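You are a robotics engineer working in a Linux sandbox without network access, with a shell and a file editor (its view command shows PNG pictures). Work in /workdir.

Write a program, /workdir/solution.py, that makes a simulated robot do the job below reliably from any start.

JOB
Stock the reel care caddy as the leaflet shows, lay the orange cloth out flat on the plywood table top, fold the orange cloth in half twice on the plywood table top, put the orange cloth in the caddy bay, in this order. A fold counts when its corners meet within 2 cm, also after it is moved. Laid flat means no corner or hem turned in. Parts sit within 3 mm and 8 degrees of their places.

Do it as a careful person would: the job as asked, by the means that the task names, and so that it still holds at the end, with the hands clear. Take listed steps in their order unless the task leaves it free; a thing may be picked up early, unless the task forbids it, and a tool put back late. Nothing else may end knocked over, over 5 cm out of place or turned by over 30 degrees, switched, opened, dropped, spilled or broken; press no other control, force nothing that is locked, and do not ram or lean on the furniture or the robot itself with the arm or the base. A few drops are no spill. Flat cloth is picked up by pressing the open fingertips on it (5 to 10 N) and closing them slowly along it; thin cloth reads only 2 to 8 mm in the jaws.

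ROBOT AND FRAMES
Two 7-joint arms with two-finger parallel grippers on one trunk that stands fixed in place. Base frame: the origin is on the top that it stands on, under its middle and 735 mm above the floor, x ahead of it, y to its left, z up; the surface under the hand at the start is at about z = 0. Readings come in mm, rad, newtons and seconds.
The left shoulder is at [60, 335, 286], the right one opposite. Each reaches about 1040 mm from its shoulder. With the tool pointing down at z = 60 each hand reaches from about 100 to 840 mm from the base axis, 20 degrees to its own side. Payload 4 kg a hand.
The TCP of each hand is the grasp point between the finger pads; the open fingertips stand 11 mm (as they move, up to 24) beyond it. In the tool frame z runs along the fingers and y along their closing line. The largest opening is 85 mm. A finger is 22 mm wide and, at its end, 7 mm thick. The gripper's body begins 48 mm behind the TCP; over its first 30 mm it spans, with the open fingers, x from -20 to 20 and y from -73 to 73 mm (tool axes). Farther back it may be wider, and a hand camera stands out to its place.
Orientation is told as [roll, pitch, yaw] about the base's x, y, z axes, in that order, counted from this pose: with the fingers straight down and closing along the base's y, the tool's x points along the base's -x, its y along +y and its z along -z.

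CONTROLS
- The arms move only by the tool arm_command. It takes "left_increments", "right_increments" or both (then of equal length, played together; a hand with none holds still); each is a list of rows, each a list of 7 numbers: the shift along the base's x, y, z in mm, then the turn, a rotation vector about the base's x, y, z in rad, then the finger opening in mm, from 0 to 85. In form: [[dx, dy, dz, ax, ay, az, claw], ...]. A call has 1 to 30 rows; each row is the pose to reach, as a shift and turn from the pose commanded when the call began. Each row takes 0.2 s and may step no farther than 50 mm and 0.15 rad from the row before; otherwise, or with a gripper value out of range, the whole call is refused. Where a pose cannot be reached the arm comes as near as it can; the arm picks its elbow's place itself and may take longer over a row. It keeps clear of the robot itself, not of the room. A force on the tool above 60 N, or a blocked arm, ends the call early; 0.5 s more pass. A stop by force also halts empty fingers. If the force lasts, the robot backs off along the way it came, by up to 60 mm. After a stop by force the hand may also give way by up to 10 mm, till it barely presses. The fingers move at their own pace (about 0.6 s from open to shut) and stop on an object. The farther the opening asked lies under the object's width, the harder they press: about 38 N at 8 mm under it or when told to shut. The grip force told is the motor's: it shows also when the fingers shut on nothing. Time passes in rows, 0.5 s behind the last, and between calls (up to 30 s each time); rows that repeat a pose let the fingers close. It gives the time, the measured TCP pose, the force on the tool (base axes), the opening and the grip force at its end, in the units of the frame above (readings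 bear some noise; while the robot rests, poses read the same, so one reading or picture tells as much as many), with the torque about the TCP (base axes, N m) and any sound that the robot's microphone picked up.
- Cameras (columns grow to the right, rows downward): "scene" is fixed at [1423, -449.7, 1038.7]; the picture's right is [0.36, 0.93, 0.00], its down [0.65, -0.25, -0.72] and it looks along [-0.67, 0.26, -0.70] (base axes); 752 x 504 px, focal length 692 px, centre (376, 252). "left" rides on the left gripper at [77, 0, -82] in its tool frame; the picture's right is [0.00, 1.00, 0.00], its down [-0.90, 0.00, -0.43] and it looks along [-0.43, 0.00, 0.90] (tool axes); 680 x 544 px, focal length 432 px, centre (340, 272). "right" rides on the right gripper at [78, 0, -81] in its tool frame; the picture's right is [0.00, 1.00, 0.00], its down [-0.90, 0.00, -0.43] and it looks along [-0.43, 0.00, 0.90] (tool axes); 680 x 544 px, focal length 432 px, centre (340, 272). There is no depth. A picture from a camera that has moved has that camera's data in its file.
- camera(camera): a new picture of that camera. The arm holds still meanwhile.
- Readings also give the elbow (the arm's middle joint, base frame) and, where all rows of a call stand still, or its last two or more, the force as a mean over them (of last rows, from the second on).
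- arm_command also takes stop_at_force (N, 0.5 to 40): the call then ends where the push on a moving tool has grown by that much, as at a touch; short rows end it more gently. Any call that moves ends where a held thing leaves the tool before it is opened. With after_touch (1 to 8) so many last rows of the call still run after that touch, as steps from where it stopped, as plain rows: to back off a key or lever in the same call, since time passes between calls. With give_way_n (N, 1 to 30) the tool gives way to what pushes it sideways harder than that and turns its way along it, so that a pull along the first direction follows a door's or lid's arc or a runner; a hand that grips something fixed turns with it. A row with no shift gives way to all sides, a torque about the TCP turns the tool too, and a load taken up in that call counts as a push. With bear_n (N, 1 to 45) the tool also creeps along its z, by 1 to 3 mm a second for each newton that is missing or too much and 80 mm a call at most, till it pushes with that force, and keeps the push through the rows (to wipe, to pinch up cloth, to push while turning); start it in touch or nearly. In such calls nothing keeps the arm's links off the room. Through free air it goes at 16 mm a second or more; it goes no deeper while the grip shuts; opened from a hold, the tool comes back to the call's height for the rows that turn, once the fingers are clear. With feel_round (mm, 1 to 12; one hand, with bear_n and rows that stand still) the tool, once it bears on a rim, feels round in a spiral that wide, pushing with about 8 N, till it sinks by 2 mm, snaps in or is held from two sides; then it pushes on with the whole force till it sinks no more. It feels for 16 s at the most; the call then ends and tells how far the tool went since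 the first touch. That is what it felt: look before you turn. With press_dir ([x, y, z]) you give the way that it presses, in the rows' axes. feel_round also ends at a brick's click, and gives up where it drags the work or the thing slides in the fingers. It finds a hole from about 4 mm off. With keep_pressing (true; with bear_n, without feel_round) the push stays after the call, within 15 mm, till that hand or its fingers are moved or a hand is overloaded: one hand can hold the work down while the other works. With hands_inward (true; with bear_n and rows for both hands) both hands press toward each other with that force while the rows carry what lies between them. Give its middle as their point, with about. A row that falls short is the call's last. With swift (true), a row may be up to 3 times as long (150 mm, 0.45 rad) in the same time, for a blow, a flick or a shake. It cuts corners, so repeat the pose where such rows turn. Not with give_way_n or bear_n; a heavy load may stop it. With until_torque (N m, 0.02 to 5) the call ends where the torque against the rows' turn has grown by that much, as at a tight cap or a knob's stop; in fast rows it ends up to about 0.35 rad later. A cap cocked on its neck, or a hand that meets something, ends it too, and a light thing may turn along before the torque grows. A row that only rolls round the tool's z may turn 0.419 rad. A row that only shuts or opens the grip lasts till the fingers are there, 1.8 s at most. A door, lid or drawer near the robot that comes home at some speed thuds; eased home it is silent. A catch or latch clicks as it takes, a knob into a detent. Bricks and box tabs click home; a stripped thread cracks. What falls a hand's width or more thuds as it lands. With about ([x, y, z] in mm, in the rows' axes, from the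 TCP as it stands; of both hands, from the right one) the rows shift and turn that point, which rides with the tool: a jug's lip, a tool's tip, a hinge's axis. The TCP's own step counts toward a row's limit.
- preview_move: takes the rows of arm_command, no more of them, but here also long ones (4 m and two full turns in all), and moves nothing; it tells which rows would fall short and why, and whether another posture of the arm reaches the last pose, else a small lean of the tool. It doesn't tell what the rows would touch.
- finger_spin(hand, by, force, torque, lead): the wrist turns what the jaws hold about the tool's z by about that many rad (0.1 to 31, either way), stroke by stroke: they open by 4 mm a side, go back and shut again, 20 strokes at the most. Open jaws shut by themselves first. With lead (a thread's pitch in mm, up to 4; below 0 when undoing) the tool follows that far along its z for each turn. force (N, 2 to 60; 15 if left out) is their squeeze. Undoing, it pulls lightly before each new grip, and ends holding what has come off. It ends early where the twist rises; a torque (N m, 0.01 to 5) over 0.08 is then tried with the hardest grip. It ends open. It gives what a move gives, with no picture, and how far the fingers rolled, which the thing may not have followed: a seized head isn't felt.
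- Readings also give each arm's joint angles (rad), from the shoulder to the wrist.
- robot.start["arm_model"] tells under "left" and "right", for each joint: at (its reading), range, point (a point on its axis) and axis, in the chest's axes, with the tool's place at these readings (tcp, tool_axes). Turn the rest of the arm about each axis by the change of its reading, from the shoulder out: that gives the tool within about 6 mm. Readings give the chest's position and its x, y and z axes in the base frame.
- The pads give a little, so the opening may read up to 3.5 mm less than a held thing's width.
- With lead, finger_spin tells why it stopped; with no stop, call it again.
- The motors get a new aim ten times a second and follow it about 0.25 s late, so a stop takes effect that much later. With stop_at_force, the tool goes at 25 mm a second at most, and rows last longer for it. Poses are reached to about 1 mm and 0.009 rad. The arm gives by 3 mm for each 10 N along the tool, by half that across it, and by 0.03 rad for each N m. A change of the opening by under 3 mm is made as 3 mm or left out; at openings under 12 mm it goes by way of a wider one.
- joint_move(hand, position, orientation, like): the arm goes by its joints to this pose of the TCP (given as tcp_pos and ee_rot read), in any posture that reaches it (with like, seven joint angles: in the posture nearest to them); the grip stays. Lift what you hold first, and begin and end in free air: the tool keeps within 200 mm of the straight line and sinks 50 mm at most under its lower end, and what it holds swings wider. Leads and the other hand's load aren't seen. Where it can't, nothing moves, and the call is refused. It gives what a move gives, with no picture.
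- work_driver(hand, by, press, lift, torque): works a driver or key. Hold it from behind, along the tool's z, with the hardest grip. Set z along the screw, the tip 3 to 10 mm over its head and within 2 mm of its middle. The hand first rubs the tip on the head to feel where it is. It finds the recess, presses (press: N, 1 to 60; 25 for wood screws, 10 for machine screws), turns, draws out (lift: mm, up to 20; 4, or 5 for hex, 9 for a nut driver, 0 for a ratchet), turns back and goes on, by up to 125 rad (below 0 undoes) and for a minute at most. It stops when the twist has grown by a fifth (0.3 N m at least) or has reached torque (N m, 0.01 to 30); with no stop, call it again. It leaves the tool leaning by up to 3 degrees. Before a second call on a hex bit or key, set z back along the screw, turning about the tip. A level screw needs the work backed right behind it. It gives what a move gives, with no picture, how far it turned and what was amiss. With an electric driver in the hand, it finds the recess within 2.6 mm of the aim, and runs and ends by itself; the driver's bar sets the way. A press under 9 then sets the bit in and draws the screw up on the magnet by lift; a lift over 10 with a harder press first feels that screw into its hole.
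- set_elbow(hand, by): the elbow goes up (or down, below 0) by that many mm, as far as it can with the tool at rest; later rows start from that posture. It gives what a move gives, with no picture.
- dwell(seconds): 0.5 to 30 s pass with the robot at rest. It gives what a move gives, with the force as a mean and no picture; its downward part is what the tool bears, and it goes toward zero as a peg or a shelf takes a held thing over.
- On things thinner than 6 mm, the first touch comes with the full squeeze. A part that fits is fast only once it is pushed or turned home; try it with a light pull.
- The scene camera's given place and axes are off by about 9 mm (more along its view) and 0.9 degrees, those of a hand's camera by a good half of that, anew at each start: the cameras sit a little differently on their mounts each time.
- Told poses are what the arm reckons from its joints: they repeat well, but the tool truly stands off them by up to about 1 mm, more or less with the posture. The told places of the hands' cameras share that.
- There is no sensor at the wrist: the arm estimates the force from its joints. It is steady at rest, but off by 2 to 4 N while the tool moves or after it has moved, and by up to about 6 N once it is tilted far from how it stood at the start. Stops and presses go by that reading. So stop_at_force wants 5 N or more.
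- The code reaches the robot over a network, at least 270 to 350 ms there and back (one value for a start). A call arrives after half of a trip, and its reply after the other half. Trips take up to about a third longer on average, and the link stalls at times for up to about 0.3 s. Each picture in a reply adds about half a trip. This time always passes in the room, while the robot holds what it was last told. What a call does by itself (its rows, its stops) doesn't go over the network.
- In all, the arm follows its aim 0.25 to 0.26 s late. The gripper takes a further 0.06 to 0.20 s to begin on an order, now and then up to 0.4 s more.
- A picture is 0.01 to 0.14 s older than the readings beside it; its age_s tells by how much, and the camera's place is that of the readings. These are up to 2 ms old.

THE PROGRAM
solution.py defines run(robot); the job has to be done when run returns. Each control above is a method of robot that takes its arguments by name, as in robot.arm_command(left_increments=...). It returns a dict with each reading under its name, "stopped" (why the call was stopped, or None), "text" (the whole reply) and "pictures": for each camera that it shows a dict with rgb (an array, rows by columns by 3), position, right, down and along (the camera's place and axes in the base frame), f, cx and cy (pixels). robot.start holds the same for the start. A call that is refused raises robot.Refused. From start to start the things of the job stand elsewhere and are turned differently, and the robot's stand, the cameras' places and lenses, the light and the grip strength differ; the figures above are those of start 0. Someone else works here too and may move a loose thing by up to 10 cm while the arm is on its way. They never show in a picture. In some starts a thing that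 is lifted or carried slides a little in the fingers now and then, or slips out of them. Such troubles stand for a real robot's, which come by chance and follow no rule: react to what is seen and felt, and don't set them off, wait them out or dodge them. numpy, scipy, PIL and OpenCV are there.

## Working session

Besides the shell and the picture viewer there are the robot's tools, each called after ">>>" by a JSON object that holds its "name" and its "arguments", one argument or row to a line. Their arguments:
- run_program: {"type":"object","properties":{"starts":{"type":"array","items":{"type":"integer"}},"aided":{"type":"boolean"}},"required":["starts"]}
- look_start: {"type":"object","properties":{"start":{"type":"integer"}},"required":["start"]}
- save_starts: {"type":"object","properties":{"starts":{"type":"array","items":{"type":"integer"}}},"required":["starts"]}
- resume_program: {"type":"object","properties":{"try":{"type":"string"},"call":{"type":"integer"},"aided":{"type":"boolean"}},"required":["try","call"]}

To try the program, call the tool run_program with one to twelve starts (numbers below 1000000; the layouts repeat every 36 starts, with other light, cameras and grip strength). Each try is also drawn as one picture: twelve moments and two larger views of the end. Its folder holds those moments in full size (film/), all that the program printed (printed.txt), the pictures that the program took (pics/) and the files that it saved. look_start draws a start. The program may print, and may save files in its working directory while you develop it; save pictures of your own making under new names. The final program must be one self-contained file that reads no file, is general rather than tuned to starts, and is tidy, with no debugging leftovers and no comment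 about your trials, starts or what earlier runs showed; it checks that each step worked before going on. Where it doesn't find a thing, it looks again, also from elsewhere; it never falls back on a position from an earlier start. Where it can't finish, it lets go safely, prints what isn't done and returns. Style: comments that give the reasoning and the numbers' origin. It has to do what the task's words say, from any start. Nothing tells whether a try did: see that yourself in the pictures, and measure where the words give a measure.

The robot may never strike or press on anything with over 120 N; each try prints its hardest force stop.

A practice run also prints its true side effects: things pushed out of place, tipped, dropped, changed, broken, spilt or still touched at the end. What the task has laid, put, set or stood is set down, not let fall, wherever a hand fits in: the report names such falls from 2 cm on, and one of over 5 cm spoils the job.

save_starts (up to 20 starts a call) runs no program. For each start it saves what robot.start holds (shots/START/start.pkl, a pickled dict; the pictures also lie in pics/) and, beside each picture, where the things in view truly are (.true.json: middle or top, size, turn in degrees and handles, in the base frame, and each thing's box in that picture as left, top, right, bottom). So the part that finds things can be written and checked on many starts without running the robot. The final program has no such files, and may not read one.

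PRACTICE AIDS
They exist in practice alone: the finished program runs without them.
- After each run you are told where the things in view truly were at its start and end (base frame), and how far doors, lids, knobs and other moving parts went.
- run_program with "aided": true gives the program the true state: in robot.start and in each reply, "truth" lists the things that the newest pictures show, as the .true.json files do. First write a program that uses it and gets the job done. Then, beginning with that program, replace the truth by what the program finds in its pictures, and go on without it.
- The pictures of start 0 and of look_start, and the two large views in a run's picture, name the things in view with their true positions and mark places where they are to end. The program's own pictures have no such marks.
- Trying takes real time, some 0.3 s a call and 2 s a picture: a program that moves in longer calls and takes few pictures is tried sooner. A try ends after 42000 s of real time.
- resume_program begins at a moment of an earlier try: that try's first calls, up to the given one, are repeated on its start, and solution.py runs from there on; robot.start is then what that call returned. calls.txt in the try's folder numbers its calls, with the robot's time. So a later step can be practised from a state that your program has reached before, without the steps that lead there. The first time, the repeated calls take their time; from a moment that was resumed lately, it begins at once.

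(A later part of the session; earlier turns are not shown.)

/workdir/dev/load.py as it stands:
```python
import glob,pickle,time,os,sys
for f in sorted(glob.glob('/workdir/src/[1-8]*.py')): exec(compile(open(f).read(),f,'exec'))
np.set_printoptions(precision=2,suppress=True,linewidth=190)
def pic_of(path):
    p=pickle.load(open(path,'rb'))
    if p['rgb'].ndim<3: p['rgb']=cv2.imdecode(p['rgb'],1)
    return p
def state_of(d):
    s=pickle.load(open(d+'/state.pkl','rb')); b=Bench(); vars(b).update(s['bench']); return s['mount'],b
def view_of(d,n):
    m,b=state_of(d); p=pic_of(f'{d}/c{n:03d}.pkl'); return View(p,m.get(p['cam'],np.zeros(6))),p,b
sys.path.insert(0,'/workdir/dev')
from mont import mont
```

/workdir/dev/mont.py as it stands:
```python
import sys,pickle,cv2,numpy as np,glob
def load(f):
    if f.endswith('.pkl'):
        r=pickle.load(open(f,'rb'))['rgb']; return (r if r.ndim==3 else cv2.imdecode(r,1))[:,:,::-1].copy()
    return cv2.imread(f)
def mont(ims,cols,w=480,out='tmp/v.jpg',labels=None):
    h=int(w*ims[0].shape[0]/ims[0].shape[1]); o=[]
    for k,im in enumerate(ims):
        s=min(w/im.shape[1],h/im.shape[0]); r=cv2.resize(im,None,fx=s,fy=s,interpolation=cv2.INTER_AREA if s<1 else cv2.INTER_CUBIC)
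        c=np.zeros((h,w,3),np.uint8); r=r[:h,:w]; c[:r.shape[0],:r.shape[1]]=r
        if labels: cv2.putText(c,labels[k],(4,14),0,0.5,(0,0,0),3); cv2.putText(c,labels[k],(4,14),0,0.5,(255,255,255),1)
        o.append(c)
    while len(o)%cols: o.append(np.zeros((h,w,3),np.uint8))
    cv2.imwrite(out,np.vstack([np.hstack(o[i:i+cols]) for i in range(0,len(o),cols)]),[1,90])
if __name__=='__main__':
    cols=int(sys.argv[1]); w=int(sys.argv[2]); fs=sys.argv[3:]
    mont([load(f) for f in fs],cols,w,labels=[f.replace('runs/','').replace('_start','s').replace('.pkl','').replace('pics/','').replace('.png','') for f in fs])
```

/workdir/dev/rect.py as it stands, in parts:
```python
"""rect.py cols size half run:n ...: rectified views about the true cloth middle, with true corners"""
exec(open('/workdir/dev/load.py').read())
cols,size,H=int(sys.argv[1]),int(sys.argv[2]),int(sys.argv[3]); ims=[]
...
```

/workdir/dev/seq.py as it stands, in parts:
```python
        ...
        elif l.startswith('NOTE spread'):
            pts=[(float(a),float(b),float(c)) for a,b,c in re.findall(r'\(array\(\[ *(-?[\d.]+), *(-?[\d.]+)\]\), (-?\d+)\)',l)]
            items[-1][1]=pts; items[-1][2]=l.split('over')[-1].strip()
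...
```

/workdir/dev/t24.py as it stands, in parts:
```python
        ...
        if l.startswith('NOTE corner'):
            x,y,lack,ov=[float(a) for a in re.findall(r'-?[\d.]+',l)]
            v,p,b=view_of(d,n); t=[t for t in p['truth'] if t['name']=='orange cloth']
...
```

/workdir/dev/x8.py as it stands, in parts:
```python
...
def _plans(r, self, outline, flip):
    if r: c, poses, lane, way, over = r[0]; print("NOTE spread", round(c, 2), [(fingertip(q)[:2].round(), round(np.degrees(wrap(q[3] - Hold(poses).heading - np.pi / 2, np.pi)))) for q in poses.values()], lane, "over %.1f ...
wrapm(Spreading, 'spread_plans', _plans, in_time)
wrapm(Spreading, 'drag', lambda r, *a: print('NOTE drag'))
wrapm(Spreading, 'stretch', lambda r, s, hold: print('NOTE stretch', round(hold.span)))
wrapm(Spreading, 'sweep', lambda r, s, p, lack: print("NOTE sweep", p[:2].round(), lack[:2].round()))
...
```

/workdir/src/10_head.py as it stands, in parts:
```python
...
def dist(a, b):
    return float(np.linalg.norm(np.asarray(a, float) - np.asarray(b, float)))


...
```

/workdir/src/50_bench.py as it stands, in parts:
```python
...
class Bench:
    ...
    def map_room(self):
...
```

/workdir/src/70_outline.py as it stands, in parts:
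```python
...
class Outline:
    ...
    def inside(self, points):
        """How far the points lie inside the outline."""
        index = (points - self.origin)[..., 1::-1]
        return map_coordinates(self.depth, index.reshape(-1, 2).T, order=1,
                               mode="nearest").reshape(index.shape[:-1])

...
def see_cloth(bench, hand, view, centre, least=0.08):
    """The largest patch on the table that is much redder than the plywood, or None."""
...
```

```bash
cd /workdir; for f in l1 l2 l3 l4 l5 l6; do echo "#### $f"; cut -c1-200 dev/$f.py; done; grep -n "^def \|^class \|\"\"\"" dev/laby.py | cut -c1-160
```

```text
#### l1
def dev_run(robot):
    rig, bench, F = resume_rig(robot, '033_start6'); F.spot = np.array([772., -95, 0]); X, Y = np.eye(3)[:2]
    ol = F.look(); peek('flat'); print(ol.quad())
    lay_fold(F, ol, np.array([785., -40, 0]), -X)
    ol = F.look(360); peek('fold1'); print(ol.excess(SIDE, SIDE / 2))
    hold = mid_pinch(F, ol); peek('pinched2')
    F.carry(hold, [(at(hold.middle, z), hold.heading) for z in (40, 170)]); hd = hold.heading - wrap(hold.heading, np.pi)
    for kind in ('plain', 'comb', 'plain', 'comb'):
        if kind == 'plain':
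            end = np.array([690., -120, 0]); way = laying(Lane(end, 0, -Y), SECOND_FOLD)
            F.carry(hold, [(at(way[0], 170), hd)]); rig.wait(0.5); peek('hang', -Y); F.carry(hold, [(p, hd) for p in way], step=18)
        else:
            F.carry(hold, [(np.array([690, -330, 170.]), hd), (np.array([445, -455, 170.]), hd), (np.array([445, -455, 40.]), hd)]); peek('hang', -Y)
            F.carry(hold, [(np.array([445, y, z], float), hd) for y, z in ((-400, 25), (-300, 20), (-230, 14))], step=18)
        peek(kind, -Y); last = hold.middle
        if kind == 'comb' and 'seen' in locals(): break
        if kind == 'comb': seen = 1
        F.carry(hold, [(last - Y * 30 + UP * 60, hd), (at(last - Y * 80, 170), hd)])
    F.withdraw(['right'], 42, 12 * Y); F.spot = at(last - 60 * Y, 0); ol = F.look(280); peek('fold2', -Y); print(ol.excess(SIDE / 2, SIDE / 2), ol.quad())
#### l2
def dev_run(robot):
    rig, bench, F = resume_rig(robot, '033_start6'); F.spot = np.array([665., -28, 0]); X, Y = np.eye(3)[:2]
    lab_slide(F, 'right', [((666, -28), 1.57), ((695, -110), 1.45), ((735, -110), 0.8), ((765, -60), 0.3), ((770, -10), 0)]); F.spot = np.array([770., -10, 0])
    ol = F.look(360); peek('fold1'); options = end_pinches(bench, ol.quad())
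    for o in options: print(o)
    cost, poses, a, b = options[0]; along = unit(at(b - a, 0)); inward = np.cross(UP, along)
    tip0 = min(own(), key=lambda p: dist(p, (a + b) / 2))
    hold = pinch_with(F, poses, 0 * X); peek('pinched', inward); print(hold.middle, hold.heading, hold.span)
    m0, h0 = hold.middle, hold.heading; end = m0 + inward * 65
    P = lambda s, z: (end + inward * s + UP * z, h0)
    F.carry(hold, [(at(m0, 40), h0), (m0 + inward * 40 + UP * 170, h0), P(-130, 255)]); rig.wait(0.5); peek('hang', inward)
    for h in HANDS: peek('hang', inward, h)
    F.carry(hold, [P(-120, 235), P(-45, 200), P(150, 75), P(120, 70)], step=20)
    for h in HANDS: peek('lower', inward, h)
    o = own(); low = o[np.argsort(o[:, 2])[:2]]; print('low', low)
    corner = min((a, b), key=lambda p: dist(p, tip0)); end2 = at(low.mean(0), 0) + (m0 - at(corner, 0)); print('end2', end2, end)
    F.carry(hold, [(end2 + inward * s + UP * z, h0) for s, z in ((90, 68), (45, 50), (12, 28), (0, 17))], step=18); peek('laid', inward)
    unpinch(F, HANDS, 85, 0 * X); F.spot = end2 + inward * 30; peek('released', inward)
    ol = F.look(280); peek('fold2', inward); print(ol.excess(SIDE / 2, SIDE / 2), ol.quad())
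#### l3
def dev_run(robot):
    rig, bench, F = resume_rig(robot, '033_start6'); X, Y = np.eye(3)[:2]
    lab_slide(F, 'right', [((666, -28), 1.57), ((690, -200), 1.45), ((690, -230), 0.4), ((640, -250), -0.1), ((570, -255), -0.17)]); F.spot = np.array([570., -255, 0])
    ol = F.look(360); peek('fold1', X); options = fold_pinches(bench, ol.quad(), SECOND_FOLD, 2); print(options[0])
    hold = pinch_with(F, options[0][1], 0 * X); peek('pinched', X); hd = -np.pi / 2
    F.carry(hold, [(at(hold.middle, z), hold.heading) for z in (40, 160)])
    end = np.array([640., -190, 0]); P = lambda s, z, nod=0: (end + X * s + UP * z, hd, X * nod)
    for kind in ('plain', 'shallow', 'plain'):
        nodded(F, hold, [P(200, 150)], 25); rig.wait(0.5); peek('hang', X)
        if kind == 'plain': nodded(F, hold, [P(150, 98), P(65, 40), P(30, 18)])
        else: nodded(F, hold, [P(190, 125), P(90, 90), P(45, 40), P(25, 18)])
        peek(kind, X)
        nodded(F, hold, [P(15, 30, 0.5), P(0, 34, 1.05)]); peek(' nodded', X)
        nodded(F, hold, [P(5, 25, 0.5), P(12, 14)]); peek(' back', X)
        if kind == 'plain' and 'again' in locals(): break
        again = 1; nodded(F, hold, [P(50, 70), P(110, 160)], 25)
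    F.withdraw(HANDS, 42, -12 * X); F.spot = end + 60 * X; ol = F.look(280); peek('fold2', X); print(ol.excess(SIDE / 2, SIDE / 2), ol.quad())
#### l4
def dev_run(robot):
    rig, bench, F = resume_rig(robot, '033_start6'); X, Y = np.eye(3)[:2]; F.spot = np.array([770., -10, 0])
    ol = F.look(360); peek('fold1', X); q = ol.quad(); a, b = sorted(sorted(q, key=lambda p: p[0])[:2], key=lambda p: -p[1]); print(q)
    along = unit(at(b - a, 0)); inward = np.cross(UP, along); out = -inward
    def outermost(p):
        near = ol.border[np.abs((ol.border - p) @ along) < 13]; return p + out * ((near - p) @ out).max()
    jobs = {'left': (outermost(a + along * 22), heading(-along)), 'right': (outermost(b - along * 22), heading(along))}; print(jobs)
    hold = scoop(F, jobs, out, look=True); peek('pinched', inward)
    for h in HANDS: peek('pinched', inward, h)
    m0, h0 = hold.middle, hold.heading; tip0 = min(own(), key=lambda p: dist(p, m0)); corner = min((a, b), key=lambda p: dist(p, tip0)); end = m0 + inward * 55
    P = lambda s, z: (end + inward * s + UP * z, h0)
    F.carry(hold, [(at(m0, 40), h0), (m0 + inward * 30 + UP * 170, h0), P(-120, 288)]); rig.wait(0.5); peek('hang', inward)
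    for h in HANDS: peek('hang', inward, h)
    F.carry(hold, [P(-110, 272), P(-45, 243), P(182, 95), P(150, 92)], step=20); peek('lower', inward)
    for h in HANDS: peek('lower', inward, h)
    o = own(); low = o[np.argsort(o[:, 2])[:2]]; print('low', low)
    end2 = at(low.mean(0), 0) + (m0 - at(corner, 0)) + inward * 3; print('end2', end2, end)
    F.carry(hold, [(end2 + inward * s + UP * z, h0) for s, z in ((95, 90), (65, 75), (33, 48), (9, 26), (0, 17))], step=18); peek('laid', inward)
    unscoop(F, HANDS, out); F.spot = end2 + inward * 30; peek('released', inward)
    ol = F.look(280); peek('fold2', inward); print(ol.excess(SIDE / 2, SIDE / 2), ol.quad())
#### l5
def dev_run(robot):
    rig, bench, F = resume_rig(robot, '033_start6'); X, Y = np.eye(3)[:2]; F.spot = np.array([570., -255, 0])
    ol = F.look(360); peek('fold1', X); W = 58.0
    poses = fold_pinches(bench, ol.quad(), SECOND_FOLD._replace(opening=W, span=112), 2)[0][1]; print(poses, ol.quad())
    hover = {hand: reaching(hand, changed(pose, by=70 * UP)) for hand, pose in poses.items()}
    travel_both(rig, bench, hover)
    rig.move({'left': [changed(poses['left'], by=22 * UP)], 'right': [changed(poses['right'], by=40 * UP)]})
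    rig.go('left', changed(poses['left'], by=7 * UP), step=8)
    F.bear({'left': (0, 0 * X)}, 8, 8); lp = rig.pose('left'); rig.go('left', changed(lp, by=14 * UP)); peek('left', X, 'right')
    rig.go('right', changed(poses['right'], by=7 * UP), step=10)
    F.bear({'right': (0, 0 * X)}, 8, 8); hold = Hold({'left': lp, 'right': rig.pose('right')}); rig.go('right', changed(rig.pose('right'), by=14 * UP)); peek('right', X, 'right'); peek('right', X, 'le
    hd = -np.pi / 2
    F.carry(hold, [(at(hold.middle, z), hold.heading) for z in (40, 150)])
    end = np.array([610., -240, 0]); P = lambda s, z, nod=0: (end + X * s + UP * z, hd, X * nod)
    nodded(F, hold, [P(200, 152)], 25); rig.wait(0.5); peek('hang', X); peek('hang', X, 'right')
    nodded(F, hold, [P(185, 135), P(135, 100), P(65, 45), P(35, 22)]); peek('landed', X)
    nodded(F, hold, [P(22, 22, 0.4), P(10, 20, 0.8)]); peek('nodded', X)
    rig.move({h: [changed(rig.pose(h), opening=24)] * 3 + [changed(rig.pose(h), opening=24, by=b) for b in (-40 * X + 22 * UP, -50 * X + 100 * UP)] for h in HANDS}, 15); peek('released', X)
    F.spot = end + 60 * X; ol = F.look(280); peek('fold2', X); print(ol.excess(SIDE / 2, SIDE / 2), ol.quad())
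    a, b = sorted(sorted(ol.quad(), key=lambda p: p[0])[:2], key=lambda p: -p[1]); along = unit(at(b - a, 0)); inward = np.cross(UP, along)
    hold = scoop(F, {'right': ((a + b) / 2, heading(along))}, -inward, 64, 1.5, 6.0); peek('scooped', X, 'right'); peek('scooped', X)
    m = hold.middle; F.carry(hold, [(m + X * s + UP * z, hold.heading) for s, z in ((-15, 35), (-60, 65), (-150, 65))], 15); peek('dragged', X)
    F.carry(hold, [(m + X * s + UP * z, hold.heading) for s, z in ((-200, 35), (-220, 14))], 15); peek('down', X)
    F.withdraw(['right'], 50); peek('released', X)
#### l6
def dev_run(robot):
    rig, bench, F = resume_rig(robot, '033_start6'); X, Y = np.eye(3)[:2]; F.spot = np.array([665., -28, 0]); EDGE = -397.0; H = 'right'
    def ends(q):
        q = sorted(q, key=lambda p: p[1]); near, far = sorted(q[:2], key=lambda p: p[0]), sorted(q[2:], key=lambda p: p[0]); return at(np.mean(near, 0), 0), at(np.mean(far, 0), 0)
    for k in range(2):
        ol = F.look(360); near, far = ends(ol.quad()); fwd = unit(far - near); peek('strip', Y); print(ol.quad())
        want = np.array([682., EDGE - 22, 0])
        if abs(near[1] - want[1]) < 2.5: break
        lab_slide(F, H, [(near + fwd * 70, heading(fwd)), (want + Y * 70, np.pi / 2)]); F.spot = want + 140 * Y
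    else:
        ol = F.look(360); near, far = ends(ol.quad()); fwd = unit(far - near); peek('strip', Y); print(ol.quad())
    across = np.cross(fwd, UP); g = near + across * 12; g = g + fwd * (EDGE - 7 - g[1]) / fwd[1]; depth = (g - near) @ fwd; print('grip', g, depth)
    yaw = -0.35; P = lambda s, z, deg, w=0: pose_of(pitched(fwd, np.radians(deg), yaw, 1), g + fwd * s + UP * z, w)
    F.alone(H, P(-40, 130, 60, 44)); rig.go(H, P(-45, 60, 25, 44), P(-35, 2, 12, 44)); rig.go(H, P(0, 2, 12, 44), step=12); peek('at edge', Y, H)
    rig.go(H, *[P(0, 2, 12, w) for w in (32, 20, 0, 0)]); peek('gripped', Y, H)
    total = (far - near) @ fwd - 2 * depth
    rig.go(H, P(8, 25, 45), P(30, 52, 80), step=15); peek('lifted', Y)
    rig.go(H, P(70, 75, 90), P(130, 85, 90), step=15); peek('upright', Y); peek('upright', Y, H)
    rig.go(H, P(190, 75, 90), P(total - 40, 52, 92), step=15); peek('over', Y); peek('over', Y, H)
    rig.go(H, P(total - 18, 26, 108), P(total - 3, 13, 130), step=10); peek('down', Y)
    rig.go(H, P(total - 1, 14, 130, 12), P(total - 1, 14, 130, 12), P(total + 35, 14, 130, 12), P(total + 45, 80, 110, 12), step=10); peek('released', Y)
    F.spot = far - 70 * fwd; ol = F.look(280); peek('fold2', Y); print(ol.excess(SIDE / 2, SIDE / 2), ol.quad())
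1:def own(): return np.array(PROXY.truth["orange cloth"]["own_corners"])
2:def peek(tag, trail=None, cam='scene'):
7:def resume_rig(robot, run):
13:def hem_pinches(bench, outline, quad, offset=27, inset=13):
23:def lay_fold(F, outline, end, trail, look=True):
40:def mid_pinch(F, outline, hand='right', shift=0.0):
45:def end_pinches(bench, quad, opening=85.0, inset=50, side=25):
54:def pinch_with(F, poses, shift, force=8):
62:def unpinch(F, hands, opening, shift, force=5):
65:def lab_slide(F, hand, places, opening=70, force=5):
73:def nodded(F, hold, places, step=18):
74:    """places: (middle, heading, nod vector)"""
80:def pinned(point, out, facing, opening, diff, side=np.zeros(3)):
81:    """Inner fingertip at the point; the outer one diff lower."""
85:def scoop(F, jobs, out, opening=60, diff=2.5, top=3.0, force=8, look=False):
86:    """jobs: hand -> (point of the hem, facing)"""
99:def unscoop(F, hands, out, opening=60, force=4):
103:def pose_of(R, tip, opening):
106:def pitched(forward, pitch, yaw, side):
107:    """Tool axes: fingers along forward (turned by yaw), then pitched down about the hem."""
111:def bring(F, pick, x, first=None, height=360):
112:    """pick(quad) -> way the side to overhang faces now"""
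123:def edge_grip(F, near, fwd, aside, yaw):
128:def flip(F, near, far, fwd, aside, yaw):
```

```bash
cd /workdir; for r in 034 035 036 037 038 039; do echo "== $r"; grep -v "^  #" runs/${r}_start6/log.txt | grep -i "peek\|^[a-z ]*[0-9]* *\[\|fold\|hang\|plain\|comb" | cut -c1-190 | head -24; done; sed -n 1,6p dev/laby.py
```

```text
== 034
    ol = F.look(); peek('flat'); print(ol.quad())
  File "solution.py", line 2040, in peek
== 035
[[ 615.28 -218.6     2.  ]
 [ 923.65 -229.67    2.  ]
 [ 922.43   80.65    2.  ]
 [ 613.43   88.24    2.  ]]
NOTE layfold 2.7353278771435843 {'left': array([899.42,  53.56,  24.65,   0.  ,   0.73,   0.  ,  40.  ]), 'right': array([ 903.33, -202.75,   25.27,    0.  ,    0.61,    0.  ,   40.  ])} [ 9
TRUTH #14 hang         gaps [225, 259, 264, 298, 365, 371] x [16, 13, -14, -15] y [-117, 108, 153, -145] z [311, 312, 58, 50] at [889.0, -34.0] top 342.0 open 0.18 w [2.7, 2.7]
low [[ 744. -184.    1.]
 [ 739.  126.    3.]] 310.0467706653304
TRUTH #27 fold1        gaps [3, 8, 310, 313, 317, 320] x [2, -2, -3, 3] y [-159, 154, 161, -156] z [2, 6, 2, 1] at [742.0, -27.0] top 14.0 open 0.5 w [85.2, 85.2]
[7.63 2.3  9.69 4.62 0.12]
strip [[584.0, 130.0], [590.0, -188.0], [747.0, -186.0], [743.0, 133.0]]
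NOTE pinch2 [666.11 -27.79  12.     0.02   0.     0.    85.  ]
TRUTH #37 hang         gaps [16, 57, 65, 66, 106, 114] x [60, -38, -42, 18] y [-28, 14, 20, -6] z [76, 69, 54, 42] at [752.0, -352.0] top 202.0 open 0.11 w [85.2, 3.9]
TRUTH #39 plain        gaps [16, 20, 23, 25, 36, 36] x [-6, -17, 3, 19] y [18, -5, -4, -9] z [1, 1, 1, 1] at [772.0, -227.0] top 48.0 open 0.22 w [85.2, 3.9]
TRUTH #42 hang         gaps [15, 46, 52, 63, 95, 95] x [53, -31, -26, 4] y [-29, 17, 22, -9] z [-57, -62, -76, -92] at [508.0, -471.0] top 72.0 open 0.11 w [85.2, 3.9]
TRUTH #44 comb         gaps [14, 15, 27, 56, 67, 70] x [8, -16, -1, 9] y [-47, 19, 19, 9] z [11, 1, 1, 3] at [501.0, -346.0] top 53.0 open 0.21 w [85.2, 3.9]
TRUTH #48 hang         gaps [13, 54, 54, 55, 90, 97] x [47, -28, -32, 12] y [-34, 17, 22, -5] z [67, 66, 54, 36] at [750.0, -350.0] top 202.0 open 0.11 w [85.2, 3.9]
TRUTH #50 plain        gaps [13, 17, 31, 62, 67, 75] x [12, -18, -5, 12] y [-49, 20, 16, 13] z [9, 1, 1, 5] at [747.0, -233.0] top 52.0 open 0.21 w [85.2, 3.9]
TRUTH #53 hang         gaps [13, 50, 56, 57, 90, 95] x [45, -28, -32, 14] y [-34, 19, 22, -7] z [-64, -64, -76, -93] at [504.0, -467.0] top 71.0 open 0.11 w [85.2, 3.9]
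TRUTH #55 comb         gaps [14, 17, 29, 55, 68, 73] x [7, -16, -2, 10] y [-48, 21, 19, 7] z [9, 1, 1, 2] at [499.0, -346.0] top 53.0 open 0.21 w [85.2, 3.9]
TRUTH #61 fold2        gaps [14, 17, 30, 55, 69, 73] x [6, -16, -2, 10] y [-48, 22, 20, 7] z [10, 1, 1, 2] at [498.0, -346.0] top 41.0 open 0.25 w [85.2, 85.2]
[ 6.2  -3.4  -2.04 -4.73 -0.34] [[ 367.01 -350.9     2.  ]
 [ 518.54 -355.36    2.  ]
 [ 526.04 -202.58    2.  ]
== 036
slide [[ 666.    -28.     18.68    1.57    0.      0.     70.  ]
 [ 695.   -110.     18.68    1.45    0.      0.     70.  ]
 [ 735.   -110.     18.68    0.8     0.      0.     70.  ]
 [ 768.89  -58.8    20.23    0.3     0.15    0.05   70.  ]
 [ 771.06  -10.     21.11    0.      0.28    0.     70.  ]]
slid to [771.7  -11.    19.4    0.01   0.28   0.    70.  ]
TRUTH #10 fold1        gaps [2, 8, 299, 301, 305, 307] x [-151, 147, 153, -149] y [-23, 22, 24, -24] z [2, 6, 1, 1] at [791.0, -94.0] top 12.0 open 0.51 w [85.2, 85.2]
[676.38 -30.48   0.  ] -1.3875818610071646 101.29422625416963
TRUTH #19 hang         gaps [31, 43, 183, 205, 210, 234] x [-6, 15, 5, -14] y [-15, -9, 27, -3] z [241, 32, 11, 213] at [619.0, -101.0] top 288.0 open 0.07 w [5.1, 11.7]
TRUTH #20 hang         gaps [31, 41, 183, 204, 209, 233] x [-5, 13, 5, -13] y [-15, -9, 27, -3] z [241, 32, 11, 213] at [618.0, -101.0] top 289.0 open 0.07 w [5.1, 11.7]
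TRUTH #21 hang         gaps [31, 41, 183, 204, 209, 234] x [-5, 13, 6, -13] y [-15, -9, 26, -3] z [241, 32, 11, 213] at [618.0, -101.0] top 289.0 open 0.07 w [5.1, 11.7]
low [[726. -84.   1.]
 [692. -50.   1.]]
end2 [745.16  17.83   0.  ] [740.23 -18.34   0.  ]
TRUTH #35 fold2        gaps [47, 57, 64, 96, 104, 138] x [25, -27, -68, 70] y [-3, -28, 21, 10] z [3, 1, 5, 3] at [735.0, -57.0] top 39.0 open 0.27 w [85.2, 84.9]
[ 22.75  29.51   8.04 -11.68 -14.02] [[676.96  81.95   2.  ]
 [663.4  -95.28   2.  ]
 [844.87 -61.9    2.  ]
 [819.24  99.12   2.  ]]
== 037
slide [[ 666.    -28.     18.68    1.57    0.      0.     70.  ]
 [ 690.   -200.     18.68    1.45    0.      0.     70.  ]
 [ 690.   -230.     18.68    0.4     0.      0.     70.  ]
 [ 640.   -250.     18.68   -0.1     0.      0.     70.  ]
 [ 570.   -255.     18.68   -0.17    0.      0.     70.  ]]
slid to [ 568.5  -255.4    18.6    -0.17   -0.     -0.     70.  ]
TRUTH #11 fold1        gaps [2, 8, 305, 308, 312, 314] x [-155, 150, 157, -153] y [22, -21, -21, 21] z [2, 6, 1, 1] at [561.0, -332.0] top 13.0 open 0.51 w [85.2, 85.2]
TRUTH #21 hang         gaps [24, 32, 43, 44, 51, 62] x [-10, 16, 8, -16] y [-18, -14, 16, 16] z [29, 48, 6, 4] at [844.0, -250.0] top 181.0 open 0.08 w [5.1, 4.5]
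TRUTH #23 plain        gaps [5, 8, 44, 45, 47, 49] x [-16, -20, 21, 15] y [-15, -15, 12, 17] z [1, 5, 4, 1] at [784.0, -258.0] top 52.0 open 0.22 w [5.1, 4.8]
TRUTH #31 hang         gaps [20, 21, 46, 50, 56, 57] x [-4, 5, 9, -11] y [-21, -15, 20, 17] z [30, 49, 3, 5] at [845.0, -250.0] top 182.0 open 0.08 w [4.8, 3.9]
TRUTH #41 hang         gaps [24, 34, 52, 58, 59, 59] x [-6, 8, 16, -18] y [-26, -18, 20, 22] z [30, 48, 3, 11] at [848.0, -246.0] top 182.0 open 0.08 w [4.5, 3.6]
TRUTH #43 plain        gaps [9, 24, 51, 52, 61, 62] x [-15, -21, 30, 7] y [-24, -18, 18, 24] z [1, 6, 6, 1] at [782.0, -256.0] top 51.0 open 0.23 w [4.5, 3.9]
TRUTH #53 fold2        gaps [6, 25, 50, 53, 60, 61] x [-15, -19, 29, 6] y [-24, -19, 18, 25] z [1, 3, 8, 1] at [767.0, -249.0] top 32.0 open 0.27 w [85.2, 84.9]
[ 32.03  17.14 -10.5    0.05  -4.  ] [[ 617.12 -270.5     2.  ]
 [ 804.12 -267.24    2.  ]
 [ 767.14  -99.11    2.  ]
 [ 623.58 -115.58    2.  ]]
== 038
TRUTH #5 fold1        gaps [2, 8, 299, 301, 305, 307] x [-151, 147, 153, -149] y [-23, 22, 24, -24] z [2, 6, 1, 1] at [791.0, -94.0] top 12.0 open 0.51 w [85.2, 85.2]
[[ 611.32   36.17    2.  ]
 [ 640.31 -115.09    2.  ]
 [ 945.4   -69.63    2.  ]
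 [ 924.74   86.93    2.  ]]
travel True [array([639.6 ,  19.18,  19.96,   1.76,   0.04,   0.01,  60.  ]), array([660.02, -88.91,  19.96,  -1.38,   0.04,   0.01,  60.  ])]
closed at [array([ 0.57, -1.  , -1.54, -0.  ,  0.  , -0.01,  0.  ]), array([ 1.44,  1.5 , -0.44,  0.01,  0.01,  0.  ,  0.  ])]
TRUTH #19 hang         gaps [10, 30, 268, 278, 287, 297] x [-7, 8, 6, -6] y [-6, -7, 18, -6] z [300, 22, 4, 290] at [637.0, -110.0] top 316.0 open 0.05 w [6.0, 3.9]
TRUTH #20 hang         gaps [10, 30, 268, 278, 287, 297] x [-5, 5, 3, -4] y [-6, -7, 18, -6] z [300, 22, 4, 290] at [634.0, -110.0] top 316.0 open 0.05 w [6.0, 3.9]
TRUTH #21 hang         gaps [10, 30, 268, 278, 287, 297] x [-6, 6, 5, -5] y [-5, -7, 18, -6] z [300, 22, 4, 290] at [636.0, -110.0] top 316.0 open 0.05 w [6.0, 3.9]
low [[ 725. -104.    1.]
 [ 696.  -82.    2.]]
end2 [754.16  -6.06   0.  ] [735.04 -18.36   0.  ]
TRUTH #37 fold2        gaps [8, 29, 37, 40, 53, 60] x [16, -12, -29, 25] y [-4, -13, 23, -5] z [5, 1, 1, 4] at [685.0, -91.0] top 30.0 open 0.28 w [85.2, 85.2]
[25.21  7.97  7.35 14.74 10.5 ] [[ 649.76 -104.5     2.  ]
 [ 829.96 -103.32    2.  ]
 [ 836.95   59.5     2.  ]
 [ 674.64   63.41    2.  ]]
== 039
TRUTH #5 fold1        gaps [2, 8, 305, 308, 312, 314] x [-155, 150, 157, -153] y [22, -21, -21, 21] z [2, 6, 1, 1] at [561.0, -332.0] top 13.0 open 0.51 w [85.2, 85.2]
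 [ 718.28 -354.71    2.  ]
 [ 739.15 -198.15    2.  ]
 [ 428.99 -158.28    2.  ]]
TRUTH #20 hang         gaps [19, 22, 32, 45, 47, 55] x [-23, 15, 17, -9] y [15, -12, -6, 4] z [16, 46, 24, 8] at [804.0, -311.0] top 176.0 open 0.08 w [3.9, 3.9]
TRUTH #21 hang         gaps [19, 22, 32, 45, 48, 56] x [-23, 16, 17, -9] y [15, -12, -6, 4] z [16, 46, 24, 8] at [804.0, -311.0] top 176.0 open 0.08 w [3.9, 3.9]
TRUTH #30 fold2        gaps [15, 20, 21, 22, 29, 35] x [-4, -10, 10, 4] y [6, -14, -10, 19] z [1, 7, 3, 1] at [736.0, -311.0] top 28.0 open 0.25 w [85.2, 85.2]
[ 19.94   3.92 -10.4    2.37   1.97] [[ 579.7  -310.84    2.  ]
 [ 753.9  -326.89    2.  ]
 [ 755.14 -167.97    2.  ]
 [ 610.99 -156.6     2.  ]]
travel True [array([ 622.43, -239.22,   22.51,   -1.77,    0.02,   -0.  ,   64.  ])]
closed at [array([ 1.72,  1.57, -2.44, -0.  ,  0.01,  0.  ,  0.  ])]
def own(): return np.array(PROXY.truth["orange cloth"]["own_corners"])
def peek(tag, trail=None, cam='scene'):
    RIG.note(RIG.robot.camera(camera=cam)); t = PROXY.truth['orange cloth']; o = own(); D = np.linalg.norm(o[:, None] - o, axis=2)
    r = o - o.mean(0)
    if trail is not None: r = r @ np.array([trail, np.cross(UP, trail), UP]).T
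    print('TRUTH #%d %-12s' % (PROXY.n, tag), 'gaps', sorted(int(D[i, j]) for i in range(4) for j in range(i)), 'x', r[:, 0].round().astype(int).tolist(), 'y', r[:, 1].round().astype(int).tolist(), 'z', o[:, 2].astype(int).tolist(), 'at', o.mean(0)[:2].round().tolist(), 'top', t['top_z'], 'open', t['lies_open'], 'w', [round(RIG.width(h), 1) for h in HANDS])
```

```bash
cd /workdir; cat > dev/spreads.py <<'E'
"""spreads.py glob: one line for each spread, with the depth of the true corners inside the outline before and after"""
exec(open('/workdir/dev/load.py').read())
import json,re
def outline_of(d,e):
    f=f"tmp/ol_{d[5:]}_{e['n']}.pkl"
    v,p,b=view_of(d,e['n']); b.map_room() if not hasattr(b,'room') or b.room is None else 0
    return see_cloth(b,p['cam'],v,np.mean(e['quad'],0).tolist()+[0])
for d in sorted(glob.glob('runs/'+sys.argv[1]),key=lambda d:int(d.split('start')[-1])):
    last=None; pend=None
    for l in open(d+'/log.txt'):
        if l.startswith('EV '):
            e=json.loads(l[3:])
            if e['kind']=='look':
                if pend:
                    e0,pts,lane,over,w,st=pend; o0,o1=np.array(e0['own']),np.array(e['own']); a,b=outline_of(d,e0),outline_of(d,e)
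                    ks=[int(np.argmin(np.linalg.norm(o0[:,:2]-p[:2],axis=1))) for p in pts]; rest=[k for k in range(4) if k not in ks]
                    if e0['open']>float(sys.argv[2]) and a and b: print('%2s #%d %.2f>%.2f'%(d[14:],e0['n'],e0['open'],e['open']),'k',ks,'d',[int(dist(o0[k,:2],p[:2])) for k,p in zip(ks,pts)],'ang',[int(p[2]) for p in pts],'w',w,'span',st,'in0',a.inside(o0[ks]).astype(int),a.inside(o0[rest]).astype(int),'in1',b.inside(o1[ks]).astype(int),b.inside(o1[rest]).astype(int),'hem %d'%dist(*o1[ks]),'lane',lane,over)
                    pend=None
                last=e
        elif l.startswith('NOTE spread'):
            pts=[np.array([float(a),float(b),float(c)]) for a,b,c in re.findall(r'\(array\(\[ *(-?[\d.]+), *(-?[\d.]+)\]\), (-?\d+)\)',l)]
            m=[float(x) for x in re.findall(r'-?[\d.]+',l.split('Lane')[1].replace('float64',''))]
            pend=[last,pts,(int(m[0]),int(m[1]),int(np.degrees(np.arctan2(m[5],m[4])))),l.split('over')[-1].strip(),None,None]
        elif l.startswith('NOTE pinch') and pend: pend[4]=l[l.find('['):l.find(']')+1]
        elif l.startswith('NOTE stretch') and pend: pend[5]=l.split()[-1]
E
python3 dev/spreads.py '046_start*' 0.6 | sed 's/  */ /g'
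```

```text
Traceback (most recent call last):
  File "/workdir/dev/spreads.py", line 22, in <module>
    m=[float(x) for x in re.findall(r'-?[\d.]+',l.split('Lane')[1].replace('float64',''))]
       ~~~~~^^^
ValueError: could not convert string to float: '.'
```

```bash
cd /workdir; sed -i "s/re.findall(r'-?\[\\\\d.\]+',l.split('Lane')\[1\]/re.findall(r'-?\\\\d[\\\\d.]*(?:e[-+]\\\\d+)?',l.split('Lane')[1]/" dev/spreads.py; python3 dev/spreads.py '046_start*' 0.6 | sed 's/  */ /g; s/\[ /[/g'
```

```text
 1 #156 0.80>0.99 k [2, 3] d [34, 35] ang [-2, -4] w [2.8, 2.8] span 220 in0 [-2 -5] [-2 -8] in1 [-3 -5] [-16 -1] hem 311 lane (370, -510, 29) -1.0
 1 #207 0.99>1.00 k [1, 2] d [38, 36] ang [-1, 6] w [2.8, 2.8] span 218 in0 [-1 -4] [-1 -5] in1 [-4 -3] [-1 -13] hem 313 lane (370, -510, 29) -1.0
 1 #308 0.65>0.98 k [1, 2] d [39, 35] ang [-50, -3] w [2.5, 2.8] span 231 in0 [-1 -2] [1 70] in1 [0 -21] [-3 3] hem 315 lane (630, -270, -135) -1.0
 5 #220 0.99>0.81 k [1, 2] d [36, 33] ang [-2, 6] w [2.8, 2.8] span 206 in0 [0 -2] [-29 -2] in1 [29 1] [-2 -2] hem 259 lane (750, 10, -90) 1.0
 5 #235 0.81>0.95 k [2, 3] d [12, 36] ang [-1, -4] w [2.0, 2.8] span 249 in0 [1 -2] [-2 29] in1 [-9 -4] [-3 -2] hem 299 lane (750, 10, -90) -1.0
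 5 #255 0.95>0.89 k [2, 1] d [39, 37] ang [7, 4] w [2.8, 2.8] span 229 in0 [-9 -2] [-3 -4] in1 [-2 -5] [-18 2] hem 283 lane (670, -230, 60) -1.0
 5 #333 0.92>0.80 k [3, 2] d [22, 34] ang [1, 5] w [2.4, 2.8] span 185 in0 [-1 -2] [-18 -6] in1 [33 -2] [1 1] hem 232 lane (750, 10, -90) 1.0
 5 #348 0.80>0.95 k [0, 1] d [32, 42] ang [-6, -42] w [2.8, 2.4] span 213 in0 [1 1] [-2 33] in1 [-2 12] [-27 -1] hem 266 lane (670, -230, 60) -1.0
 8 #157 0.68>0.89 k [3, 2] d [37, 36] ang [20, -5] w [2.3, 2.7] span 216 in0 [-1 -5] [-1 6] in1 [17 -2] [-4 -3] hem 242 lane (790, 30, -90) -1.0
 8 #175 0.89>0.88 k [3, 0] d [14, 39] ang [11, 3] w [48.3, 48.3] span None in0 [17 -4] [-3 -2] in1 [7 -4] [-2 -2] hem 292 lane (630, -110, 0) -1.0
 8 #187 0.88>0.86 k [3, 0] d [31, 39] ang [12, -1] w [2.7, 2.1] span 205 in0 [7 -4] [-2 -2] in1 [9 -3] [-2 -3] hem 280 lane (630, -110, 0) -1.0
 8 #203 0.86>0.94 k [2, 1] d [35, 36] ang [1, 2] w [2.7, 2.3] span 217 in0 [-3 -2] [-3 9] in1 [16 -3] [-5 9] hem 251 lane (790, 30, -90) -1.0
 8 #221 0.94>0.96 k [1, 0] d [40, 37] ang [-25, -4] w [3.1, 2.3] span 220 in0 [-3 -5] [16 9] in1 [-1 -4] [-3 5] hem 304 lane (790, 30, -90) -1.0
 9 #203 0.63>0.93 k [2, 3] d [35, 16] ang [2, 11] w [2.9, 2.0] span 214 in0 [-2 9] [64 -23] in1 [-1 -3] [-5 30] hem 299 lane (630, -30, 0) -1.0
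 9 #242 0.95>0.79 k [2, 3] d [35, 37] ang [7, 0] w [2.9, 2.9] span 199 in0 [-1 -3] [-5 30] in1 [15 -5] [-6 2] hem 264 lane (790, 30, -90) 1.0
 9 #258 0.79>0.86 k [3, 0] d [22, 35] ang [-18, 0] w [3.3, 2.4] span 182 in0 [-5 -6] [2 15] in1 [-1 -3] [5 -2] hem 235 lane (790, 30, -90) -1.0
 9 #274 0.86>0.27 k [2, 1] d [33, 32] ang [-5, -40] w [2.4, 2.9] span 399 in0 [-2 5] [-3 -1] in1 [14 18] [28 -70] hem 157 lane (790, -250, 90) -1.0
 9 #326 0.68>0.95 k [2, 3] d [32, 33] ang [16, -15] w [2.9, 2.4] span 220 in0 [1 -1] [70 0] in1 [-2 -1] [-3 1] hem 306 lane (930, -110, -180) -1.0
10 #165 0.73>0.81 k [2, 1] d [36, 62] ang [16, -6] w [2.4, 2.0] span 188 in0 [-4 -1] [-5 -2] in1 [17 2] [-3 -1] hem 211 lane (790, 90, -90) -1.0
10 #183 0.81>0.81 k [2, 3] d [55, 34] ang [10, 5] w [2.7, 2.7] span 154 in0 [17 -1] [-3 2] in1 [9 -2] [-1 -2] hem 199 lane (630, -110, 0) -1.0
10 #201 0.81>0.85 k [1, 0] d [37, 35] ang [-13, -6] w [6.8, 4.4] span 207 in0 [-2 -1] [9 -2] in1 [0 -2] [5 -4] hem 295 lane (790, 30, -90) -1.0
10 #218 0.85>0.93 k [0, 3] d [40, 33] ang [0, 3] w [2.4, 2.7] span 227 in0 [-2 -4] [0 5] in1 [11 -3] [0 10] hem 244 lane (790, 30, -90) -1.0
10 #236 0.93>0.93 k [0, 1] d [27, 34] ang [-3, 7] w [4.1, 2.7] span 208 in0 [11 0] [10 -3] in1 [16 0] [-2 6] hem 293 lane (630, -110, 0) -1.0
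10 #300 0.95>0.76 k [0, 1] d [29, 38] ang [-1, 9] w [4.1, 2.7] span 204 in0 [16 0] [-3 7] in1 [56 1] [2 2] hem 235 lane (790, 30, -90) 1.0
10 #316 0.76>0.95 k [1, 2] d [18, 33] ang [-12, -3] w [2.0, 2.4] span 260 in0 [1 2] [56 2] in1 [-1 -2] [0 5] hem 305 lane (790, 30, -90) -1.0
10 #336 0.95>0.97 k [1, 0] d [38, 33] ang [1, 0] w [2.4, 2.7] span 218 in0 [-1 0] [-2 5] in1 [13 -1] [0 4] hem 266 lane (630, -110, 0) -1.0
11 #221 0.90>0.83 k [2, 1] d [38, 35] ang [15, 2] w [2.5, 2.8] span 227 in0 [-12 0] [-3 16] in1 [12 32] [-1 -2] hem 251 lane (630, -10, 0) 1.0
11 #254 0.80>0.86 k [3, 0] d [37, 34] ang [-1, -3] w [2.5, 2.8] span 215 in0 [-3 -2] [10 16] in1 [15 18] [1 1] hem 257 lane (630, -10, 0) 1.0
11 #297 0.85>0.83 k [2, 1] d [36, 33] ang [-1, 2] w [2.8, 2.5] span 219 in0 [0 0] [-2 20] in1 [8 3] [0 34] hem 275 lane (630, -10, 0) 1.0
11 #332 0.80>0.87 k [1, 0] d [21, 37] ang [33, 2] w [1.6, 1.6] span 250 in0 [2 -2] [12 29] in1 [20 7] [-1 34] hem 291 lane (790, 30, -90) 1.0
12 #169 0.69>0.95 k [3, 2] d [31, 38] ang [5, -3] w [2.7, 2.7] span 218 in0 [-2 -3] [9 23] in1 [-2 -3] [-2 3] hem 303 lane (790, 30, -90) -1.0
12 #223 0.97>0.78 k [3, 0] d [38, 34] ang [4, -2] w [2.7, 2.7] span 206 in0 [-2 -1] [0 -3] in1 [22 1] [-3 -2] hem 259 lane (790, 30, -90) 1.0
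12 #238 0.78>0.94 k [2, 1] d [35, 48] ang [-10, -65] w [2.0, 3.1] span 225 in0 [-2 -3] [1 22] in1 [12 -2] [-1 -2] hem 253 lane (770, -250, 90) -1.0
12 #256 0.94>0.87 k [3, 2] d [36, 23] ang [0, 1] w [2.7, 4.1] span 202 in0 [-2 12] [-1 -2] in1 [-2 11] [-2 19] hem 294 lane (630, -110, 0) -1.0
12 #273 0.87>0.86 k [3, 2] d [35, 26] ang [-5, 7] w [2.7, 3.7] span 207 in0 [-2 11] [-2 19] in1 [-3 -1] [-2 27] hem 276 lane (630, -110, 0) -1.0
12 #291 0.86>0.95 k [3, 0] d [36, 44] ang [4, -44] w [2.7, 2.4] span 220 in0 [-3 -2] [27 -1] in1 [-1 -1] [17 0] hem 309 lane (790, 30, -90) -1.0
12 #347 0.99>0.79 k [3, 2] d [37, 33] ang [0, -3] w [2.4, 2.7] span 216 in0 [-2 -1] [-2 29] in1 [38 0] [-1 24] hem 257 lane (790, 30, -90) 1.0
12 #362 0.79>0.96 k [3, 0] d [21, 39] ang [-12, 9] w [3.1, 2.7] span 214 in0 [38 -1] [24 0] in1 [5 -2] [16 -2] hem 303 lane (630, -110, 0) -1.0
14 #232 0.77>0.85 k [1, 0] d [30, 31] ang [5, 26] w [2.8, 2.0] span 198 in0 [1 3] [0 66] in1 [-1 -3] [-3 51] hem 232 lane (790, 30, -90) -1.0
14 #256 0.85>0.86 k [1, 2] d [12, 38] ang [8, 8] w [2.4, 2.4] span 224 in0 [-1 -3] [-3 51] in1 [3 -2] [13 -4] hem 301 lane (630, -10, 0) -1.0
14 #272 0.86>0.84 k [1, 2] d [33, 33] ang [-4, 6] w [3.2, 2.8] span 201 in0 [3 -2] [13 -4] in1 [1 -3] [37 5] hem 305 lane (630, -10, 0) -1.0
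14 #291 0.84>0.86 k [1, 2] d [30, 37] ang [-24, 5] w [2.8, 2.8] span 216 in0 [1 -3] [37 5] in1 [1 -2] [36 7] hem 306 lane (630, -10, 0) -1.0
14 #306 0.86>0.89 k [1, 2] d [34, 35] ang [-16, 1] w [2.8, 2.8] span 219 in0 [1 -2] [36 7] in1 [0 -3] [16 6] hem 305 lane (630, -10, 0) -1.0
14 #323 0.89>0.89 k [1, 2] d [32, 37] ang [-9, -2] w [2.4, 2.8] span 218 in0 [0 -3] [16 6] in1 [0 -2] [16 6] hem 304 lane (630, -10, 0) -1.0
14 #341 0.89>0.89 k [1, 2] d [31, 34] ang [-8, -1] w [2.8, 2.4] span 218 in0 [0 -2] [16 6] in1 [1 -3] [13 6] hem 309 lane (630, -10, 0) -1.0
16 #232 0.69>0.73 k [2, 0] d [65, 41] ang [40, 36] w [2.4, 2.4] span 298 in0 [0 -5] [39 0] in1 [2 -3] [76 1] hem 428 lane (630, -10, 0) -0.8
16 #247 0.73>0.81 k [2, 3] d [29, 31] ang [-8, -2] w [2.7, 3.1] span 219 in0 [2 1] [-3 76] in1 [7 10] [-8 6] hem 273 lane (630, -10, 0) 1.0
16 #288 0.80>0.81 k [1, 0] d [14, 43] ang [14, 4] w [2.7, 2.0] span 202 in0 [8 -8] [9 15] in1 [16 11] [-1 5] hem 254 lane (630, -10, 0) 1.0
16 #301 0.81>0.81 k [2, 3] d [34, 34] ang [-1, -2] w [2.7, 2.7] span 202 in0 [-1 5] [11 16] in1 [8 40] [-1 12] hem 218 lane (630, -10, 0) 1.0
16 #314 0.81>0.79 k [2, 3] d [39, 30] ang [0, 2] w [2.7, 2.7] span 160 in0 [8 40] [-1 12] in1 [11 18] [-2 12] hem 231 lane (630, -10, 0) -1.0
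16 #329 0.79>0.74 k [2, 3] d [41, 25] ang [-2, 14] w [8.5, 2.0] span 229 in0 [11 18] [-2 12] in1 [-8 1] [-3 15] hem 278 lane (630, -10, 0) -1.0
16 #345 0.74>0.71 k [2, 3] d [34, 32] ang [35, 3] w [4.4, 3.7] span 193 in0 [-8 1] [-3 15] in1 [3 -3] [-2 10] hem 262 lane (630, -10, 0) -1.0
19 #173 0.69>0.82 k [3, 0] d [37, 35] ang [-4, 9] w [2.4, 2.8] span 178 in0 [-1 -3] [19 1] in1 [-3 -2] [7 32] hem 301 lane (450, -450, 45) -1.0
19 #188 0.82>0.43 k [3, 0] d [42, 33] ang [-66, 4] w [1.6, 2.4] span 242 in0 [-3 -2] [7 32] in1 [61 -2] [42 0] hem 257 lane (450, -450, 45) -1.0
19 #221 0.74>0.80 k [2, 3] d [33, 32] ang [-2, -15] w [2.8, 2.8] span 121 in0 [5 19] [-11 7] in1 [-4 64] [-27 5] hem 151 lane (410, -490, 45) -1.0
19 #240 0.80>0.97 k [1, 2] d [33, 37] ang [19, 1] w [3.2, 2.8] span 202 in0 [5 -4] [-27 64] in1 [4 -2] [4 -5] hem 293 lane (450, -450, 45) -1.0
31 #192 0.84>0.94 k [1, 0] d [27, 40] ang [11, -8] w [2.4, 2.7] span 213 in0 [2 -4] [-2 -4] in1 [-1 -26] [-1 12] hem 299 lane (730, -330, -150) -1.0
31 #209 0.94>0.89 k [2, 3] d [45, 19] ang [46, 15] w [2.0, 2.4] span 217 in0 [-1 12] [-26 -1] in1 [-3 11] [-8 -1] hem 301 lane (510, -530, 60) -1.0
31 #228 0.89>0.91 k [1, 0] d [35, 43] ang [28, -30] w [2.4, 3.1] span 201 in0 [-1 -8] [-3 11] in1 [0 -2] [-4 -7] hem 307 lane (650, -250, -105) -1.0
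31 #247 0.91>0.94 k [1, 0] d [36, 32] ang [16, -18] w [2.7, 2.7] span 216 in0 [0 -2] [-4 -7] in1 [1 -3] [-3 4] hem 311 lane (650, -270, -105) -1.0
31 #289 0.97>0.77 k [1, 0] d [35, 36] ang [7, -5] w [2.7, 2.7] span 214 in0 [1 -3] [-4 10] in1 [25 1] [0 -1] hem 257 lane (510, -530, 60) 1.0
31 #304 0.77>0.96 k [2, 1] d [31, 15] ang [-8, 29] w [2.7, 2.0] span 208 in0 [0 25] [1 -1] in1 [-1 37] [-11 3] hem 259 lane (510, -530, 60) -1.0
31 #360 1.00>0.83 k [3, 0] d [31, 46] ang [-8, 9] w [2.4, 2.7] span 201 in0 [2 -8] [3 -1] in1 [28 4] [7 -1] hem 260 lane (510, -530, 60) 1.0
```

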